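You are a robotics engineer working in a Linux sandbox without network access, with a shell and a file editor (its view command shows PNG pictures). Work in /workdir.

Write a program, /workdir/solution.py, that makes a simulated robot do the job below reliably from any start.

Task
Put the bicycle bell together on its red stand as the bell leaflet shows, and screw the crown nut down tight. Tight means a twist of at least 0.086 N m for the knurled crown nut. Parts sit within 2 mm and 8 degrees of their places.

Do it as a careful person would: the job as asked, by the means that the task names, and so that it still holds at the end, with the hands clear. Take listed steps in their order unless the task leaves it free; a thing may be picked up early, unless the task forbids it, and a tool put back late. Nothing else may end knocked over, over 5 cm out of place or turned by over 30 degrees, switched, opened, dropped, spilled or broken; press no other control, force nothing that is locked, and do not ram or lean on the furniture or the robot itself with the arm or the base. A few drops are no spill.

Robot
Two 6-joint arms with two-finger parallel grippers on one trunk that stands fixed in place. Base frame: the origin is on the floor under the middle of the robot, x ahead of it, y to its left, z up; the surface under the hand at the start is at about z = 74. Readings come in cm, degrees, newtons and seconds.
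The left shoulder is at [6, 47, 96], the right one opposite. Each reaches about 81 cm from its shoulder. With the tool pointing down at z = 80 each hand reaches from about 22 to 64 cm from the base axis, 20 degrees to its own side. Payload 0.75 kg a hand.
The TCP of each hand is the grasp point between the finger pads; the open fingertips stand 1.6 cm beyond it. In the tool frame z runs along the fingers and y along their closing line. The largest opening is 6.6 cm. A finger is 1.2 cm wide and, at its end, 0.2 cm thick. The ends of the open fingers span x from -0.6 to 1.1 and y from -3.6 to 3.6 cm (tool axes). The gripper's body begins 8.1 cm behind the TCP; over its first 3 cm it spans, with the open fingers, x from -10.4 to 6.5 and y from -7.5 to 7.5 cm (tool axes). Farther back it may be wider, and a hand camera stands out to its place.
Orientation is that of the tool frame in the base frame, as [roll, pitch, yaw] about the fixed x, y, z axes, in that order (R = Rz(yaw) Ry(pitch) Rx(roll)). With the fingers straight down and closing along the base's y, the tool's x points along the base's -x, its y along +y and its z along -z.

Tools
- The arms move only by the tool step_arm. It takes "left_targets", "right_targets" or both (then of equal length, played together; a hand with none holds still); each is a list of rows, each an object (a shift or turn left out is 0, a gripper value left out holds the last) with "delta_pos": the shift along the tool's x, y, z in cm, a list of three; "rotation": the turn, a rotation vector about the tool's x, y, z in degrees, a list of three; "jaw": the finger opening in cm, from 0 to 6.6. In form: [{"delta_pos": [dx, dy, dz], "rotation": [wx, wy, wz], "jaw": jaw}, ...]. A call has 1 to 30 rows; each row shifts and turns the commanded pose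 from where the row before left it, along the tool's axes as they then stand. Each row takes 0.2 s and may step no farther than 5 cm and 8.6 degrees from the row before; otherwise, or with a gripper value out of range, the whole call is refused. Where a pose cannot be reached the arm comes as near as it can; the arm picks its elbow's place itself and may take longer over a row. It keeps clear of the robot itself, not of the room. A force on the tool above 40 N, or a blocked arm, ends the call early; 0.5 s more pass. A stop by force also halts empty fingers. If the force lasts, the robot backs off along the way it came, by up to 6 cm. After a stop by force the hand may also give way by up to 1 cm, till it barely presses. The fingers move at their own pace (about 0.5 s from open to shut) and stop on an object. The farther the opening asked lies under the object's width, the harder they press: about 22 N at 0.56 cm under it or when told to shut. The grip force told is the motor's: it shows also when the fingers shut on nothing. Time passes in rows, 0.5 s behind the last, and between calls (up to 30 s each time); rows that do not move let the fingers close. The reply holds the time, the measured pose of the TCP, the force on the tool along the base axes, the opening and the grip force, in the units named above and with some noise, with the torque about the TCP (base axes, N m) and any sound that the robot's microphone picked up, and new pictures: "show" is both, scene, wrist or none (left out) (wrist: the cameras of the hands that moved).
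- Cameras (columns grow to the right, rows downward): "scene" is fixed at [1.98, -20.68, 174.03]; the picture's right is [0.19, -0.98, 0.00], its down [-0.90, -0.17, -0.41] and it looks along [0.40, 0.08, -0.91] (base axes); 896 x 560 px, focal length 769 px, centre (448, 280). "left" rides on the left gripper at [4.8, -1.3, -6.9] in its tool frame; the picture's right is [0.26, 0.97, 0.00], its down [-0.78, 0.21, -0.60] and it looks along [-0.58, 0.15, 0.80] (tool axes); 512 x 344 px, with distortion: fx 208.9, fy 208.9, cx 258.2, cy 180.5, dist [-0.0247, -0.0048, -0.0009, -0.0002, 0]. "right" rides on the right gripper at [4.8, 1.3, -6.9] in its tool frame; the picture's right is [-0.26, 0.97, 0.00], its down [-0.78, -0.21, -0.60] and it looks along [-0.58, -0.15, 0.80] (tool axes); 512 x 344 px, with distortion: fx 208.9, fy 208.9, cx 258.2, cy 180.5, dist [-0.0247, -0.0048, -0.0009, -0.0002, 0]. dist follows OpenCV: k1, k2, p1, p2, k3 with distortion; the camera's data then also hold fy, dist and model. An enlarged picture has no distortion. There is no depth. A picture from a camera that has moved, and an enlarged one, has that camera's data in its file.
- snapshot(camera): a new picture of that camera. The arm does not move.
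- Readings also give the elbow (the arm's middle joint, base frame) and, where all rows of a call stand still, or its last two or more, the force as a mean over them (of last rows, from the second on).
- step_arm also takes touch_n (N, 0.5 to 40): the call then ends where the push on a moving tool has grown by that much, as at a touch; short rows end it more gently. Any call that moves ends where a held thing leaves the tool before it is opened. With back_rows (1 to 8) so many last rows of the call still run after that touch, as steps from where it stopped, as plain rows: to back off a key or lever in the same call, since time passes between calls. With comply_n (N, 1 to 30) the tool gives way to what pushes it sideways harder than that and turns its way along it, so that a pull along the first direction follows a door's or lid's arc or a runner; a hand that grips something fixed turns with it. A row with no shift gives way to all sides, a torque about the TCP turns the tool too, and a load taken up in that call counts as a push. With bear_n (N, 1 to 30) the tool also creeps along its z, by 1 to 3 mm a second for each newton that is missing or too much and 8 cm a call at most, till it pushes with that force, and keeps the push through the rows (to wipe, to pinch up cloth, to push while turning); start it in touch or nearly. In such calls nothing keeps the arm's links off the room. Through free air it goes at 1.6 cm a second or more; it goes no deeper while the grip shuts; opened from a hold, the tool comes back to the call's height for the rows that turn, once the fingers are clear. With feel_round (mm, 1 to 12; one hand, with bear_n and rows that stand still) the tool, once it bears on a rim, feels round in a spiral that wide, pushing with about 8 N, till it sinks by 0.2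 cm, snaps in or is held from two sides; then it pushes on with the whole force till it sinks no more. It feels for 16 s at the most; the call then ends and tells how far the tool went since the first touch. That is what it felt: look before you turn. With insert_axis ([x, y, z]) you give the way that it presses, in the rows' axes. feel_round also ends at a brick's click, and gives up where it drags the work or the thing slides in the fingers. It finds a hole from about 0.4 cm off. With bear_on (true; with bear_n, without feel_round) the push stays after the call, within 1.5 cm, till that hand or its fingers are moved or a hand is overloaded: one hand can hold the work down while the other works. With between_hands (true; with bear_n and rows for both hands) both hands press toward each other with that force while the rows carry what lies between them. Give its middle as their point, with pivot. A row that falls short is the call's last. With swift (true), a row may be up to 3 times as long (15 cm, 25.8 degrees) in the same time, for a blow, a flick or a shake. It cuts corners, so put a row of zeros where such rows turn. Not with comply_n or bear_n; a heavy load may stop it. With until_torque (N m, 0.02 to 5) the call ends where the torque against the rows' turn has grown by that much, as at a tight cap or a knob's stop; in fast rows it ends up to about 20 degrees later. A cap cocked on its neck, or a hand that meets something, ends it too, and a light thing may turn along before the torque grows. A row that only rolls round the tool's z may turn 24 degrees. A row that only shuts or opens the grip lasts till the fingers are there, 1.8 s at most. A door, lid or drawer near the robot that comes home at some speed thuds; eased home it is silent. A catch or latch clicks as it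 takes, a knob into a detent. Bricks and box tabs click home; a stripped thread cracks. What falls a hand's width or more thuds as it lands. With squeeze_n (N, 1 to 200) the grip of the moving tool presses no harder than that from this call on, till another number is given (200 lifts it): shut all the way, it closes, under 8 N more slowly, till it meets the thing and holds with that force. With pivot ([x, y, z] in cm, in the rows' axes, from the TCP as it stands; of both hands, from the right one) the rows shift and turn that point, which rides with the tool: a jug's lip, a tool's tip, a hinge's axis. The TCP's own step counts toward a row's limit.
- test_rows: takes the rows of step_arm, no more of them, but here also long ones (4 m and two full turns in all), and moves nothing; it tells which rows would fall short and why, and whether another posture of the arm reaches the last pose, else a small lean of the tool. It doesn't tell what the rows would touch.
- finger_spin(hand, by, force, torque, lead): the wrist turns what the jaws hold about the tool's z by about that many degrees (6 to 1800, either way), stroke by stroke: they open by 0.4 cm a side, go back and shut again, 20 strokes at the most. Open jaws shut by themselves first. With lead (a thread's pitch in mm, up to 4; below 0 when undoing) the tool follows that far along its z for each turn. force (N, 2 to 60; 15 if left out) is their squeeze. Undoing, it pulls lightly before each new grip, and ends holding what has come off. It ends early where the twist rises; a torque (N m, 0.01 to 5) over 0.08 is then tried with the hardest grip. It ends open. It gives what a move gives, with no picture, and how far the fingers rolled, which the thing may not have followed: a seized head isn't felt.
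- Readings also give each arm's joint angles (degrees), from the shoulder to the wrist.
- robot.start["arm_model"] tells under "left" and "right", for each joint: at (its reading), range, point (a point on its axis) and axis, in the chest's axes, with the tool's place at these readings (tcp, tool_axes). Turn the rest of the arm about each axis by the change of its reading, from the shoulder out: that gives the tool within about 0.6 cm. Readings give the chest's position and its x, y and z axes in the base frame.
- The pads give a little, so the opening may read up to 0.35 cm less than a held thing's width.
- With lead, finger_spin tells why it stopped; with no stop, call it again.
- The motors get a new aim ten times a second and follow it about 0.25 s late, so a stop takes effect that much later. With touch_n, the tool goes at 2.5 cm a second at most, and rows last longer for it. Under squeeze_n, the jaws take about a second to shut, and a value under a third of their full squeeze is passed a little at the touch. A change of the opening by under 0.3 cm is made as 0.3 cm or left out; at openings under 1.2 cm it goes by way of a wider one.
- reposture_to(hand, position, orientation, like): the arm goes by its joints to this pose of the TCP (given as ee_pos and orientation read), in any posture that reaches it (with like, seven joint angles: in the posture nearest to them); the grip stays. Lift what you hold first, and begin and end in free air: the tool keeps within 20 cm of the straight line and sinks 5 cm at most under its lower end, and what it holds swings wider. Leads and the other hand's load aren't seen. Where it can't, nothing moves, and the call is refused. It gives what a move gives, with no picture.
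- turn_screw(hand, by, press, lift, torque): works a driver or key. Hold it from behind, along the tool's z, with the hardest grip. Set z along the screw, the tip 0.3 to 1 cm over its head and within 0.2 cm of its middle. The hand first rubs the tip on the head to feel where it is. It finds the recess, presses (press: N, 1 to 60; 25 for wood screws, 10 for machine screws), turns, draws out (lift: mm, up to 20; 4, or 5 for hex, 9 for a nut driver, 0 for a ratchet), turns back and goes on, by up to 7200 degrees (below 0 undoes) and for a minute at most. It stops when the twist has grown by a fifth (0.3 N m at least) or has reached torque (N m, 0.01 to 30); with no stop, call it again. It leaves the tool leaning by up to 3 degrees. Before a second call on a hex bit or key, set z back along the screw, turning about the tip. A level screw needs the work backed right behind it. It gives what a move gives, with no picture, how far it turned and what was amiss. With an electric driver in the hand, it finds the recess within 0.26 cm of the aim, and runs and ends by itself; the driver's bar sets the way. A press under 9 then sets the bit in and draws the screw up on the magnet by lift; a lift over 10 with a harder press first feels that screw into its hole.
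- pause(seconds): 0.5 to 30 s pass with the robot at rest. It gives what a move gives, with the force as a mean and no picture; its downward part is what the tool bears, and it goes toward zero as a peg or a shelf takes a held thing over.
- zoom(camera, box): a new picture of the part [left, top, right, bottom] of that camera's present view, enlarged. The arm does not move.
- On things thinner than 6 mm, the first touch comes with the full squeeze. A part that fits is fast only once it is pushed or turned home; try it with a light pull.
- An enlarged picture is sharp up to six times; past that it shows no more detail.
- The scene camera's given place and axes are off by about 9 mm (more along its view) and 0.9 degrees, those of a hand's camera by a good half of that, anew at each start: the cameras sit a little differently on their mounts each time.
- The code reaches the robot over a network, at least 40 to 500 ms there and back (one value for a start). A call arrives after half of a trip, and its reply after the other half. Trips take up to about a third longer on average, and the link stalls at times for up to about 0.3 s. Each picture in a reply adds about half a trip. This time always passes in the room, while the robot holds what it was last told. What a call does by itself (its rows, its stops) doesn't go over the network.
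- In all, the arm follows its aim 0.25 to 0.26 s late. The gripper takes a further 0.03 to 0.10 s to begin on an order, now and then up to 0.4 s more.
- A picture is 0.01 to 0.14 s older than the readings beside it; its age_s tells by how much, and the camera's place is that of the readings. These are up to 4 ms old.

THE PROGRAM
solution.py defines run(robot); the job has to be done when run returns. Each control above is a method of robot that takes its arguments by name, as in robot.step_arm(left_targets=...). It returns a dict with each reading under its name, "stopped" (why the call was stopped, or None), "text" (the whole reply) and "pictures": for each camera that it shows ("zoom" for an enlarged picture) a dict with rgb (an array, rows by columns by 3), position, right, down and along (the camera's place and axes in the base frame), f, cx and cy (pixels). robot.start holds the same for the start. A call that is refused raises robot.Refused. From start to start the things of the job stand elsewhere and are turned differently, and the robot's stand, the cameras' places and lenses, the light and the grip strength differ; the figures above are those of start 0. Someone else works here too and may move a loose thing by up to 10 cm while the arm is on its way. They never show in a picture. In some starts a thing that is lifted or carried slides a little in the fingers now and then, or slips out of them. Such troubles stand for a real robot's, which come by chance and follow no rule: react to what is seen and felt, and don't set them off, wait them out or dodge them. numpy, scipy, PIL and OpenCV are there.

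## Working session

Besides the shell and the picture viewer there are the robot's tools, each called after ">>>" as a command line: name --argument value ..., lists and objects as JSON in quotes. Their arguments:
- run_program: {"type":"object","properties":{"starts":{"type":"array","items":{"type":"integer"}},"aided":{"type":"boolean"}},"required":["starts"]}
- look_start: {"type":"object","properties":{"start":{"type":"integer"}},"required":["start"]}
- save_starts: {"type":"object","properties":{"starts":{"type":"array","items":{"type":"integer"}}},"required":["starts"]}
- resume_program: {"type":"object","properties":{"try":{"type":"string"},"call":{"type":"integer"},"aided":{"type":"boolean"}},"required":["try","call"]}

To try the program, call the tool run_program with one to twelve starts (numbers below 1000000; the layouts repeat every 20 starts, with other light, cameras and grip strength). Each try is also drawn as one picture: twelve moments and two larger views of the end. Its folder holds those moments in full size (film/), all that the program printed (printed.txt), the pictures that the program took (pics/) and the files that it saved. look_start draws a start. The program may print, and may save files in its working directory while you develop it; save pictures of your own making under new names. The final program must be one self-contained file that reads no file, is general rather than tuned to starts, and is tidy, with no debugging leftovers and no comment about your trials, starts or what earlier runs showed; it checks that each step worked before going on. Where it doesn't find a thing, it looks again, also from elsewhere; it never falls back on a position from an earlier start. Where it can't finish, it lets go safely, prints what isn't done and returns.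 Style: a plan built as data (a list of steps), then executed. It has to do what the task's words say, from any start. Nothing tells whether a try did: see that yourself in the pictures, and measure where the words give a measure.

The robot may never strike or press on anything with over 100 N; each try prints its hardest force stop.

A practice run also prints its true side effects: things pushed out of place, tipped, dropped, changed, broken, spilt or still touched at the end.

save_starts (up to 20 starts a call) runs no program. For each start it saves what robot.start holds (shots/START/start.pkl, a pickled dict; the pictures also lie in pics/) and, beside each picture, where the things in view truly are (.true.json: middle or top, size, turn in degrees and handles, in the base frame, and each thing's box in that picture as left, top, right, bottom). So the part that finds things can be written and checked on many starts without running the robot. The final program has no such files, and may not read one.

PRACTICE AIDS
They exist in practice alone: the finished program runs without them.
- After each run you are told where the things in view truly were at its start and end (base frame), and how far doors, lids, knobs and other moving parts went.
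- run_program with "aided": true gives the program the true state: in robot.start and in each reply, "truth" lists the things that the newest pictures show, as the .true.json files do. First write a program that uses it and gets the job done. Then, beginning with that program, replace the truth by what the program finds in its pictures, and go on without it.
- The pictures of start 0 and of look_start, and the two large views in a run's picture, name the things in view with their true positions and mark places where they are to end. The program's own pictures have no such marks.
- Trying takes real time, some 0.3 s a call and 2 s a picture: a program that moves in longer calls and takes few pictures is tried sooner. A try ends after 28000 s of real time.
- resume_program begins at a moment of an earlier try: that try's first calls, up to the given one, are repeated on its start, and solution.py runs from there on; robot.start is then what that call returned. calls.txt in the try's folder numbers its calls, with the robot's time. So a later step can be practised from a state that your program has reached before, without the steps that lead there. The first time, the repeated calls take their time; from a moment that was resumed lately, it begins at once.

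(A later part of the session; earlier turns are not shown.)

>>> run_program --starts '[102,107,109,110,112,114,115,116,117,119,108,105]' --aided true

```text
start 102: the program ran to its end; ended at 23 s after 22 calls; force stops 0; side effects: none; picture: runs/022_start102/film.png
truly, at the start (base frame, cm): thumb lever middle [47.8, -31.8, 75.3], turned 126.0 degrees; return spring middle [52.2, -23.5, 75.2], turned -10.0 degrees; white gear middle [35.5, 7.5, 75.9], turned -90.0 degrees; brass pinion middle [35.5, 15.0, 76.0], turned -90.0 degrees; green rotor middle [43.5, 8.5, 76.2], turned -90.0 degrees; striker ring middle [43.8, 16.0, 75.9], turned -90.0 degrees; striker ring middle [50.6, 16.0, 75.9], turned -90.0 degrees; chrome dome middle [31.5, -28.1, 75.9], turned -7.0 degrees; knurled crown nut middle [47.6, 6.4, 75.5], turned 13.0 degrees; bell stand middle [44.0, -4.0, 79.7], turned -90.0 degrees; bell board middle [43.0, -4.0, 75.1], turned -90.0 degrees
truly, at the end (base frame, cm): thumb lever middle [47.8, -31.8, 75.3], turned 126.0 degrees; return spring middle [52.2, -23.5, 75.2], turned -10.0 degrees; white gear middle [35.5, 7.5, 75.9], turned -90.0 degrees; brass pinion middle [35.5, 15.0, 76.0], turned -90.0 degrees; green rotor middle [43.5, 8.5, 76.2], turned -90.0 degrees; striker ring middle [43.8, 16.0, 75.9], turned -90.0 degrees; striker ring middle [50.6, 16.0, 75.9], turned -90.0 degrees; chrome dome middle [31.5, -28.1, 75.9], turned -7.0 degrees; knurled crown nut middle [47.6, 6.4, 75.5], turned 13.0 degrees; cage nut middle [54.0, -56.5, 76.1], turned -90.0 degrees; cage nut middle [54.0, -63.0, 76.1], turned -90.0 degrees; dust shield middle [60.5, -56.5, 75.9], turned -90.0 degrees; worn pulley middle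 [55.0, -70.5, 76.1], turned -90.0 degrees; dust shield middle [60.5, -63.0, 75.9], turned -90.0 degrees

start 107: the program crashed; ended at 12 s after 8 calls; force stops 0; side effects: none; picture: runs/022_start107/film.png
truly, at the start (base frame, cm): thumb lever middle [42.9, -19.5, 75.6], turned 160.0 degrees; return spring middle [51.6, 1.9, 74.9], turned -164.0 degrees; white gear middle [30.5, 17.5, 75.9], turned -90.0 degrees; brass pinion middle [30.5, 25.0, 76.0], turned -90.0 degrees; green rotor middle [38.5, 18.5, 76.2], turned -90.0 degrees; striker ring middle [38.8, 26.0, 75.9], turned -90.0 degrees; striker ring middle [45.6, 26.0, 75.9], turned -90.0 degrees; chrome dome middle [46.0, -7.4, 76.0], turned 126.0 degrees; knurled crown nut middle [49.8, -15.1, 75.5], turned -171.0 degrees; bell stand middle [39.0, 6.0, 79.7], turned -90.0 degrees; bell board middle [38.0, 6.0, 75.1], turned -90.0 degrees; bell leaflet middle [65.0, -21.5, 87.3], turned -90.0 degrees; orange t-shirt middle [68.7, 11.6, 76.6], its own corners (two of the hem, then the upper outer ends) [[66.4, 17.1, 74.6], [71.1, 14.5, 74.2], [65.3, 10.6, 74.1], [83.3, 11.7, 74.7]], the middle of its top edge [72.5, 7.6, 74.2], 20% lying open; folded orange t-shirt middle [67.4, 34.2, 77.1], turned -89.0 degrees; folded orange t-shirt middle [68.0, 34.9, 75.0], turned -91.0 degrees; cage nut middle [49.0, -46.5, 76.1], turned -90.0 degrees
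truly, at the end (base frame, cm): thumb lever middle [42.9, -19.5, 75.6], turned 160.0 degrees; return spring middle [51.6, 1.9, 74.9], turned -164.0 degrees; white gear middle [30.5, 17.5, 75.9], turned -90.0 degrees; brass pinion middle [30.5, 25.0, 76.0], turned -90.0 degrees; green rotor middle [38.5, 18.5, 76.2], turned -90.0 degrees; striker ring middle [38.8, 26.0, 75.9], turned -90.0 degrees; striker ring middle [45.6, 26.0, 75.9], turned -90.0 degrees; chrome dome middle [46.0, -7.4, 76.0], turned 126.0 degrees; knurled crown nut middle [49.8, -15.1, 75.5], turned -171.0 degrees; cage nut middle [49.0, -46.5, 76.1], turned -90.0 degrees; cage nut middle [49.0, -53.0, 76.1], turned -90.0 degrees; worn pulley middle [50.0, -60.5, 76.1], turned -90.0 degrees; dust shield middle [55.5, -46.5, 75.9], turned -90.0 degrees; dust shield middle [55.5, -53.0, 75.9], turned -90.0 degrees; pulley middle [50.5, -69.0, 76.1], turned -90.0 degrees; dust shield middle [62.0, -46.5, 75.9], turned -90.0 degrees
Traceback (most recent call last):
ValueError: not enough values to unpack (expected 2, got 0)

During handling of the above exception, another exception occurred:

Traceback (most recent call last):
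  File "solution.py", line 1224, in run
    v=enlarge(robot,'scene',cam,np.array([x,y,0.]),span)
  File "solution.py", line 222, in enlarge
    lens, local = robot.start['pictures'][name], apply(inverse(camera), point)
                                                       ~~~~~~~^^^^^^^^
  File "solution.py", line 49, in inverse
    return np.linalg.inv(a)
           ~~~~~~~~~~~~~^^^
numpy.linalg.LinAlgError: 0-dimensional array given. Array must be at least two-dimensional

start 109: the program ran to its end; ended at 15 s after 22 calls; force stops 0; side effects: none; picture: runs/022_start109/film.png
truly, at the start (base frame, cm): thumb lever middle [41.9, 15.3, 75.6], turned 164.0 degrees; return spring middle [29.2, -6.6, 74.3], turned 100.0 degrees; white gear middle [35.5, 7.5, 75.9], turned -90.0 degrees; brass pinion middle [35.5, 15.0, 76.0], turned -90.0 degrees; green rotor middle [43.5, 8.5, 76.2], turned -90.0 degrees; striker ring middle [43.8, 16.0, 75.9], turned -90.0 degrees; striker ring middle [50.6, 16.0, 75.9], turned -90.0 degrees; chrome dome middle [44.3, -16.4, 76.0], turned -107.0 degrees; knurled crown nut middle [28.8, -13.2, 74.6], turned 167.0 degrees; bell stand middle [44.0, -4.0, 79.7], turned -90.0 degrees; bell board middle [43.0, -4.0, 75.1], turned -90.0 degrees; folded orange t-shirt middle [72.5, 24.2, 77.1], turned -89.0 degrees
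truly, at the end (base frame, cm): thumb lever middle [41.9, 15.3, 75.6], turned 164.0 degrees; return spring middle [29.2, -6.6, 74.3], turned 100.0 degrees; white gear middle [35.5, 7.5, 75.9], turned -90.0 degrees; brass pinion middle [35.5, 15.0, 76.0], turned -90.0 degrees; green rotor middle [43.5, 8.5, 76.2], turned -90.0 degrees; striker ring middle [43.8, 16.0, 75.9], turned -90.0 degrees; striker ring middle [50.6, 16.0, 75.9], turned -90.0 degrees; chrome dome middle [44.3, -16.4, 76.0], turned -107.0 degrees; knurled crown nut middle [28.8, -13.2, 74.6], turned 167.0 degrees; cage nut middle [54.0, -56.5, 76.1], turned -90.0 degrees; cage nut middle [54.0, -63.0, 76.1], turned -90.0 degrees; dust shield middle [60.5, -56.5, 75.9], turned -90.0 degrees; worn pulley middle [55.0, -70.5, 76.1], turned -90.0 degrees; dust shield middle [60.5, -63.0, 75.9], turned -90.0 degrees

start 110: the program ran to its end; ended at 17 s after 22 calls; force stops 0; side effects: none; picture: runs/022_start110/film.png
truly, at the start (base frame, cm): thumb lever middle [41.2, -15.7, 75.6], turned -110.0 degrees; return spring middle [31.0, -6.1, 75.2], turned 13.0 degrees; white gear middle [35.5, 7.5, 75.9], turned -90.0 degrees; brass pinion middle [35.5, 15.0, 76.0], turned -90.0 degrees; green rotor middle [43.5, 8.5, 76.2], turned -90.0 degrees; striker ring middle [43.8, 16.0, 75.9], turned -90.0 degrees; striker ring middle [50.6, 16.0, 75.9], turned -90.0 degrees; chrome dome middle [31.7, -34.1, 75.1], turned -58.0 degrees; knurled crown nut middle [35.9, -19.0, 76.4], turned -169.0 degrees; bell stand middle [44.0, -4.0, 79.7], turned -90.0 degrees; bell board middle [43.0, -4.0, 75.1], turned -90.0 degrees; bell leaflet middle [70.0, -31.5, 87.3], turned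 -90.0 degrees
truly, at the end (base frame, cm): thumb lever middle [41.2, -15.7, 75.6], turned -110.0 degrees; return spring middle [31.0, -6.1, 75.2], turned 13.0 degrees; white gear middle [35.5, 7.5, 75.9], turned -90.0 degrees; brass pinion middle [35.5, 15.0, 76.0], turned -90.0 degrees; green rotor middle [43.5, 8.5, 76.2], turned -90.0 degrees; striker ring middle [43.8, 16.0, 75.9], turned -90.0 degrees; striker ring middle [50.6, 16.0, 75.9], turned -90.0 degrees; chrome dome middle [31.7, -34.1, 75.1], turned -58.0 degrees; knurled crown nut middle [35.9, -19.0, 76.4], turned -169.0 degrees; cage nut middle [54.0, -56.5, 76.1], turned -90.0 degrees; cage nut middle [54.0, -63.0, 76.1], turned -90.0 degrees; dust shield middle [60.5, -56.5, 75.9], turned -90.0 degrees; worn pulley middle [55.0, -70.5, 76.1], turned -90.0 degrees; dust shield middle [60.5, -63.0, 75.9], turned -90.0 degrees

start 112: the program ran to its end; ended at 17 s after 22 calls; force stops 0; side effects: none; picture: runs/022_start112/film.png
truly, at the start (base frame, cm): thumb lever middle [33.2, -21.3, 75.2], turned -121.0 degrees; return spring middle [32.7, -10.2, 75.2], turned 137.0 degrees; white gear middle [35.5, 17.5, 75.9], turned -90.0 degrees; brass pinion middle [35.5, 25.0, 76.0], turned -90.0 degrees; green rotor middle [43.5, 18.5, 76.2], turned -90.0 degrees; striker ring middle [43.8, 26.0, 75.9], turned -90.0 degrees; striker ring middle [50.6, 26.0, 75.9], turned -90.0 degrees; chrome dome middle [52.2, 20.0, 76.0], turned -71.0 degrees; knurled crown nut middle [42.1, -11.1, 75.5], turned 121.0 degrees; bell stand middle [44.0, 6.0, 79.7], turned -90.0 degrees; bell board middle [43.0, 6.0, 75.1], turned -90.0 degrees; bell leaflet middle [70.0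, -21.5, 87.3], turned -90.0 degrees
truly, at the end (base frame, cm): thumb lever middle [33.2, -21.3, 75.2], turned -121.0 degrees; return spring middle [32.7, -10.2, 75.2], turned 137.0 degrees; white gear middle [35.5, 17.5, 75.9], turned -90.0 degrees; brass pinion middle [35.5, 25.0, 76.0], turned -90.0 degrees; green rotor middle [43.5, 18.5, 76.2], turned -90.0 degrees; striker ring middle [43.8, 26.0, 75.9], turned -90.0 degrees; striker ring middle [50.6, 26.0, 75.9], turned -90.0 degrees; chrome dome middle [52.2, 20.0, 76.0], turned -71.0 degrees; knurled crown nut middle [42.1, -11.1, 75.5], turned 121.0 degrees; cage nut middle [54.0, -46.5, 76.1], turned -90.0 degrees; cage nut middle [54.0, -53.0, 76.1], turned -90.0 degrees; worn pulley middle [55.0, -60.5, 76.1], turned -90.0 degrees; dust shield middle [60.5, -46.5, 75.9], turned -90.0 degrees; dust shield middle [60.5, -53.0, 75.9], turned -90.0 degrees; pulley middle [55.5, -69.0, 76.1], turned -90.0 degrees

start 114: the program ran to its end; ended at 16 s after 22 calls; force stops 0; side effects: none; picture: runs/022_start114/film.png
truly, at the start (base frame, cm): thumb lever middle [29.9, -3.8, 75.6], turned 77.0 degrees; return spring middle [35.7, -37.2, 74.3], turned -97.0 degrees; white gear middle [30.5, 2.5, 75.9], turned -90.0 degrees; brass pinion middle [30.5, 10.0, 76.0], turned -90.0 degrees; green rotor middle [38.5, 3.5, 76.2], turned -90.0 degrees; striker ring middle [38.8, 11.0, 75.9], turned -90.0 degrees; striker ring middle [45.6, 11.0, 75.9], turned -90.0 degrees; chrome dome middle [45.0, -34.3, 76.0], turned -135.0 degrees; knurled crown nut middle [52.7, -12.0, 74.8], turned -85.0 degrees; bell stand middle [39.0, -9.0, 79.7], turned -90.0 degrees; bell board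 middle [38.0, -9.0, 75.1], turned -90.0 degrees; folded orange t-shirt middle [67.5, 19.2, 77.1], turned -89.0 degrees; folded orange t-shirt middle [68.0, 19.8, 75.0], turned -91.0 degrees
truly, at the end (base frame, cm): thumb lever middle [29.9, -3.8, 75.6], turned 77.0 degrees; return spring middle [35.7, -37.2, 74.3], turned -97.0 degrees; white gear middle [30.5, 2.5, 75.9], turned -90.0 degrees; brass pinion middle [30.5, 10.0, 76.0], turned -90.0 degrees; green rotor middle [38.5, 3.5, 76.2], turned -90.0 degrees; striker ring middle [38.8, 11.0, 75.9], turned -90.0 degrees; striker ring middle [45.6, 11.0, 75.9], turned -90.0 degrees; chrome dome middle [45.0, -34.3, 76.0], turned -135.0 degrees; knurled crown nut middle [52.7, -12.0, 74.8], turned -85.0 degrees; cage nut middle [49.0, -61.5, 76.1], turned -90.0 degrees; dust shield middle [55.5, -61.5, 75.9], turned -90.0 degrees; bell leaflet middle [65.0, -36.5, 87.3], turned -90.0 degrees; dust shield middle [55.5, -68.0, 75.9], turned -90.0 degrees; worn pulley middle [50.0, -75.5, 76.1], turned -90.0 degrees; dust shield middle [62.0, -61.5, 75.9], turned -90.0 degrees

start 115: the program ran to its end; ended at 18 s after 22 calls; force stops 0; side effects: none; picture: runs/022_start115/film.png
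truly, at the start (base frame, cm): thumb lever middle [49.3, 13.0, 75.6], turned -156.0 degrees; return spring middle [32.1, -20.3, 75.2], turned -13.0 degrees; white gear middle [35.5, 7.5, 75.9], turned -90.0 degrees; brass pinion middle [35.5, 15.0, 76.0], turned -90.0 degrees; green rotor middle [43.5, 8.5, 76.2], turned -90.0 degrees; striker ring middle [43.8, 16.0, 75.9], turned -90.0 degrees; striker ring middle [50.6, 16.0, 75.9], turned -90.0 degrees; chrome dome middle [56.3, 2.8, 75.9], turned 71.0 degrees; knurled crown nut middle [50.6, -17.0, 75.5], turned -35.0 degrees; bell stand middle [44.0, -4.0, 79.7], turned -90.0 degrees; bell board middle [43.0, -4.0, 75.1], turned -90.0 degrees; bell leaflet middle [70.0, -31.5, 87.3], turned -90.0 degrees
truly, at the end (base frame, cm): thumb lever middle [49.3, 13.0, 75.6], turned -156.0 degrees; return spring middle [32.1, -20.3, 75.2], turned -13.0 degrees; white gear middle [35.5, 7.5, 75.9], turned -90.0 degrees; brass pinion middle [35.5, 15.0, 76.0], turned -90.0 degrees; green rotor middle [43.5, 8.5, 76.2], turned -90.0 degrees; striker ring middle [43.8, 16.0, 75.9], turned -90.0 degrees; striker ring middle [50.6, 16.0, 75.9], turned -90.0 degrees; chrome dome middle [56.3, 2.8, 75.9], turned 71.0 degrees; knurled crown nut middle [50.6, -17.0, 75.5], turned -35.0 degrees; cage nut middle [54.0, -56.5, 76.1], turned -90.0 degrees; cage nut middle [54.0, -63.0, 76.1], turned -90.0 degrees; dust shield middle [60.5, -56.5, 75.9], turned -90.0 degrees; worn pulley middle [55.0, -70.5, 76.1], turned -90.0 degrees; dust shield middle [60.5, -63.0, 75.9], turned -90.0 degrees

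start 116: the program ran to its end; ended at 18 s after 22 calls; force stops 0; side effects: none; picture: runs/022_start116/film.png
truly, at the start (base frame, cm): thumb lever middle [43.5, -25.5, 75.5], turned -2.0 degrees; return spring middle [52.3, -26.1, 74.3], turned -143.0 degrees; white gear middle [40.5, 12.5, 75.9], turned -90.0 degrees; brass pinion middle [40.5, 20.0, 76.0], turned -90.0 degrees; green rotor middle [48.5, 13.5, 76.2], turned -90.0 degrees; striker ring middle [48.8, 21.0, 75.9], turned -90.0 degrees; striker ring middle [55.6, 21.0, 75.9], turned -90.0 degrees; chrome dome middle [36.1, 6.0, 76.0], turned -169.0 degrees; knurled crown nut middle [36.8, -16.9, 75.5], turned -153.0 degrees; bell stand middle [49.0, 1.0, 79.7], turned -90.0 degrees; bell board middle [48.0, 1.0, 75.1], turned -90.0 degrees
truly, at the end (base frame, cm): thumb lever middle [43.5, -25.5, 75.5], turned -2.0 degrees; return spring middle [52.3, -26.1, 74.3], turned -143.0 degrees; white gear middle [40.5, 12.5, 75.9], turned -90.0 degrees; brass pinion middle [40.5, 20.0, 76.0], turned -90.0 degrees; green rotor middle [48.5, 13.5, 76.2], turned -90.0 degrees; striker ring middle [48.8, 21.0, 75.9], turned -90.0 degrees; striker ring middle [55.6, 21.0, 75.9], turned -90.0 degrees; chrome dome middle [36.1, 6.0, 76.0], turned -169.0 degrees; knurled crown nut middle [36.8, -16.9, 75.5], turned -153.0 degrees; cage nut middle [59.0, -51.5, 76.1], turned -90.0 degrees; cage nut middle [59.0, -58.0, 76.1], turned -90.0 degrees; worn pulley middle [60.0, -65.5, 76.1], turned -90.0 degrees

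start 117: the program crashed; ended at 12 s after 8 calls; force stops 0; side effects: none; picture: runs/022_start117/film.png
truly, at the start (base frame, cm): thumb lever middle [47.0, -18.3, 74.5], turned 36.0 degrees; return spring middle [37.7, 1.1, 75.2], turned -159.0 degrees; white gear middle [35.5, 22.5, 75.9], turned -90.0 degrees; brass pinion middle [35.5, 30.0, 76.0], turned -90.0 degrees; green rotor middle [43.5, 23.5, 76.2], turned -90.0 degrees; striker ring middle [43.8, 31.0, 75.9], turned -90.0 degrees; striker ring middle [50.6, 31.0, 75.9], turned -90.0 degrees; chrome dome middle [33.1, 7.4, 76.0], turned -59.0 degrees; knurled crown nut middle [52.5, 11.4, 75.5], turned -52.0 degrees; bell stand middle [44.0, 11.0, 79.7], turned -90.0 degrees; bell board middle [43.0, 11.0, 75.1], turned -90.0 degrees; bell leaflet middle [70.0, -16.5, 87.3], turned -90.0 degrees
truly, at the end (base frame, cm): thumb lever middle [47.0, -18.3, 74.5], turned 36.0 degrees; return spring middle [37.7, 1.1, 75.2], turned -159.0 degrees; white gear middle [35.5, 22.5, 75.9], turned -90.0 degrees; brass pinion middle [35.5, 30.0, 76.0], turned -90.0 degrees; green rotor middle [43.5, 23.5, 76.2], turned -90.0 degrees; striker ring middle [43.8, 31.0, 75.9], turned -90.0 degrees; striker ring middle [50.6, 31.0, 75.9], turned -90.0 degrees; chrome dome middle [33.1, 7.4, 76.0], turned -59.0 degrees; knurled crown nut middle [52.5, 11.4, 75.5], turned -52.0 degrees; cage nut middle [54.0, -48.0, 76.1], turned -90.0 degrees; cage nut middle [54.0, -41.5, 76.1], turned -90.0 degrees; worn pulley middle [55.0, -55.5, 76.1], turned -90.0 degrees; pulley middle [55.5, -64.0, 76.1], turned -90.0 degrees; dust shield middle [60.5, -48.0, 75.9], turned -90.0 degrees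; dust shield middle [60.5, -41.5, 75.9], turned -90.0 degrees; pulley middle [55.5, -72.0, 76.1], turned -90.0 degrees
Traceback (most recent call last):
ValueError: not enough values to unpack (expected 2, got 0)

During handling of the above exception, another exception occurred:

Traceback (most recent call last):
  File "solution.py", line 1224, in run
    v=enlarge(robot,'scene',cam,np.array([x,y,0.]),span)
  File "solution.py", line 222, in enlarge
    lens, local = robot.start['pictures'][name], apply(inverse(camera), point)
                                                       ~~~~~~~^^^^^^^^
  File "solution.py", line 49, in inverse
    return np.linalg.inv(a)
           ~~~~~~~~~~~~~^^^
numpy.linalg.LinAlgError: 0-dimensional array given. Array must be at least two-dimensional

start 119: the program ran to its end; ended at 20 s after 22 calls; force stops 0; side effects: none; picture: runs/022_start119/film.png
truly, at the start (base frame, cm): thumb lever middle [29.5, -4.8, 75.5], turned 165.0 degrees; white gear middle [35.5, 7.5, 75.9], turned -90.0 degrees; brass pinion middle [35.5, 15.0, 76.0], turned -90.0 degrees; green rotor middle [43.5, 8.5, 76.2], turned -90.0 degrees; striker ring middle [43.8, 16.0, 75.9], turned -90.0 degrees; striker ring middle [50.6, 16.0, 75.9], turned -90.0 degrees; chrome dome middle [41.3, -21.7, 76.0], turned -127.0 degrees; knurled crown nut middle [53.9, -16.0, 75.5], turned 94.0 degrees; bell stand middle [44.0, -4.0, 79.7], turned -90.0 degrees; bell board middle [43.0, -4.0, 75.1], turned -90.0 degrees; folded orange t-shirt middle [72.5, 24.2, 77.1], turned -89.0 degrees; folded orange t-shirt middle [73.0, 24.8, 75.0], turned -91.0 degrees
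truly, at the end (base frame, cm): thumb lever middle [29.5, -4.8, 75.5], turned 165.0 degrees; return spring middle [53.8, -6.6, 75.2], turned -67.0 degrees; white gear middle [35.5, 7.5, 75.9], turned -90.0 degrees; brass pinion middle [35.5, 15.0, 76.0], turned -90.0 degrees; green rotor middle [43.5, 8.5, 76.2], turned -90.0 degrees; striker ring middle [43.8, 16.0, 75.9], turned -90.0 degrees; striker ring middle [50.6, 16.0, 75.9], turned -90.0 degrees; chrome dome middle [41.3, -21.7, 76.0], turned -127.0 degrees; knurled crown nut middle [53.9, -16.0, 75.5], turned 94.0 degrees; cage nut middle [54.0, -56.5, 76.1], turned -90.0 degrees; cage nut middle [54.0, -63.0, 76.1], turned -90.0 degrees; dust shield middle [60.5, -56.5, 75.9], turned -90.0 degrees; worn pulley middle [55.0, -70.5, 76.1], turned -90.0 degrees; dust shield middle [60.5, -63.0, 75.9], turned -90.0 degrees

start 108: the program ran to its end; ended at 16 s after 22 calls; force stops 0; side effects: none; picture: runs/022_start108/film.png
truly, at the start (base frame, cm): thumb lever middle [44.8, -24.6, 74.7], turned 74.0 degrees; return spring middle [39.6, -16.2, 75.2], turned 34.0 degrees; white gear middle [35.5, 17.5, 75.9], turned -90.0 degrees; brass pinion middle [35.5, 25.0, 76.0], turned -90.0 degrees; green rotor middle [43.5, 18.5, 76.2], turned -90.0 degrees; striker ring middle [43.8, 26.0, 75.9], turned -90.0 degrees; striker ring middle [50.6, 26.0, 75.9], turned -90.0 degrees; chrome dome middle [54.6, 6.7, 76.0], turned 164.0 degrees; knurled crown nut middle [51.2, -14.2, 75.5], turned 30.0 degrees; bell stand middle [44.0, 6.0, 79.7], turned -90.0 degrees; bell board middle [43.0, 6.0, 75.1], turned -90.0 degrees; folded orange t-shirt middle [72.4, 34.2, 77.1],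 turned -89.0 degrees
truly, at the end (base frame, cm): thumb lever middle [44.8, -24.6, 74.7], turned 74.0 degrees; return spring middle [39.6, -16.2, 75.2], turned 34.0 degrees; white gear middle [35.5, 17.5, 75.9], turned -90.0 degrees; brass pinion middle [35.5, 25.0, 76.0], turned -90.0 degrees; green rotor middle [43.5, 18.5, 76.2], turned -90.0 degrees; striker ring middle [43.8, 26.0, 75.9], turned -90.0 degrees; striker ring middle [50.6, 26.0, 75.9], turned -90.0 degrees; chrome dome middle [54.6, 6.7, 76.0], turned 164.0 degrees; knurled crown nut middle [51.2, -14.2, 75.5], turned 30.0 degrees; cage nut middle [54.0, -46.5, 76.1], turned -90.0 degrees; cage nut middle [54.0, -53.0, 76.1], turned -90.0 degrees; worn pulley middle [55.0, -60.5, 76.1], turned -90.0 degrees; dust shield middle [60.5, -46.5, 75.9], turned -90.0 degrees; dust shield middle [60.5, -53.0, 75.9], turned -90.0 degrees; pulley middle [55.5, -69.0, 76.1], turned -90.0 degrees

start 105: the program crashed; ended at 14 s after 8 calls; force stops 0; side effects: none; picture: runs/022_start105/film.png
truly, at the start (base frame, cm): thumb lever middle [39.5, -28.3, 74.7], turned 163.0 degrees; return spring middle [35.1, -11.7, 75.2], turned 140.0 degrees; white gear middle [40.5, 12.5, 75.9], turned -90.0 degrees; brass pinion middle [40.5, 20.0, 76.0], turned -90.0 degrees; green rotor middle [48.5, 13.5, 76.2], turned -90.0 degrees; striker ring middle [48.8, 21.0, 75.9], turned -90.0 degrees; striker ring middle [55.6, 21.0, 75.9], turned -90.0 degrees; chrome dome middle [59.5, -10.1, 76.0], turned 110.0 degrees; knurled crown nut middle [40.1, -5.8, 75.5], turned -83.0 degrees; bell stand middle [49.0, 1.0, 79.7], turned -90.0 degrees; bell board middle [48.0, 1.0, 75.1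], turned -90.0 degrees
truly, at the end (base frame, cm): thumb lever middle [39.5, -28.3, 74.7], turned 163.0 degrees; return spring middle [35.1, -11.7, 75.2], turned 140.0 degrees; white gear middle [40.5, 12.5, 75.9], turned -90.0 degrees; brass pinion middle [40.5, 20.0, 76.0], turned -90.0 degrees; green rotor middle [48.5, 13.5, 76.2], turned -90.0 degrees; striker ring middle [48.8, 21.0, 75.9], turned -90.0 degrees; striker ring middle [55.6, 21.0, 75.9], turned -90.0 degrees; chrome dome middle [59.5, -10.1, 76.0], turned 110.0 degrees; knurled crown nut middle [40.1, -5.8, 75.5], turned -83.0 degrees; cage nut middle [59.0, -51.5, 76.1], turned -90.0 degrees; cage nut middle [59.0, -58.0, 76.1], turned -90.0 degrees; worn pulley middle [60.0, -65.5, 76.1], turned -90.0 degrees
Traceback (most recent call last):
ValueError: not enough values to unpack (expected 2, got 0)

During handling of the above exception, another exception occurred:

Traceback (most recent call last):
  File "solution.py", line 1224, in run
    v=enlarge(robot,'scene',cam,np.array([x,y,0.]),span)
  File "solution.py", line 222, in enlarge
    lens, local = robot.start['pictures'][name], apply(inverse(camera), point)
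                                                       ~~~~~~~^^^^^^^^
  File "solution.py", line 49, in inverse
    return np.linalg.inv(a)
           ~~~~~~~~~~~~~^^^
numpy.linalg.LinAlgError: 0-dimensional array given. Array must be at least two-dimensional
```

```bash
cd /workdir && ls && ls dev && wc -l dev/*.py
```

```text
__pycache__
an1.py
an10.py
an11.py
an12.py
an2.py
an3.py
an4.py
an5.py
an6.py
an7.py
an8.py
an9.py
ba0.py
build.sh
cal0.py
crop.py
dev
fake.py
fing.pkl
fing0.py
fing1.py
m.py
mont.py
pics
plot.py
runs
s1.py
s2.py
s3.py
s4.py
s5.py
s6.py
sh.py
shape.py
shots
solution.py
stand.pkl
stand0.py
stand1.py
stand2.pkl
stand2.py
start0
t0.py
t1.py
tools.py
arm.py
cal.py
dbg.py
e1.py
e10.py
e11.py
e12.py
e13.py
e14.py
e15.py
e16.py
e2.py
e3.py
e4.py
e5.py
e6.py
e7.py
e8.py
e9.py
ex.py
geo.py
job.py
kin.py
kit.py
lib0.py
room.py
vis.py
  310 dev/arm.py
   98 dev/cal.py
   17 dev/dbg.py
   23 dev/e1.py
   16 dev/e10.py
   37 dev/e11.py
   18 dev/e12.py
   26 dev/e13.py
   41 dev/e14.py
   27 dev/e15.py
   11 dev/e16.py
   12 dev/e2.py
   21 dev/e3.py
   21 dev/e4.py
   16 dev/e5.py
   34 dev/e6.py
    7 dev/e7.py
   19 dev/e8.py
   19 dev/e9.py
   33 dev/ex.py
  206 dev/geo.py
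  201 dev/job.py
   27 dev/kin.py
   82 dev/kit.py
   54 dev/lib0.py
   91 dev/room.py
  210 dev/vis.py
 1677 total
```

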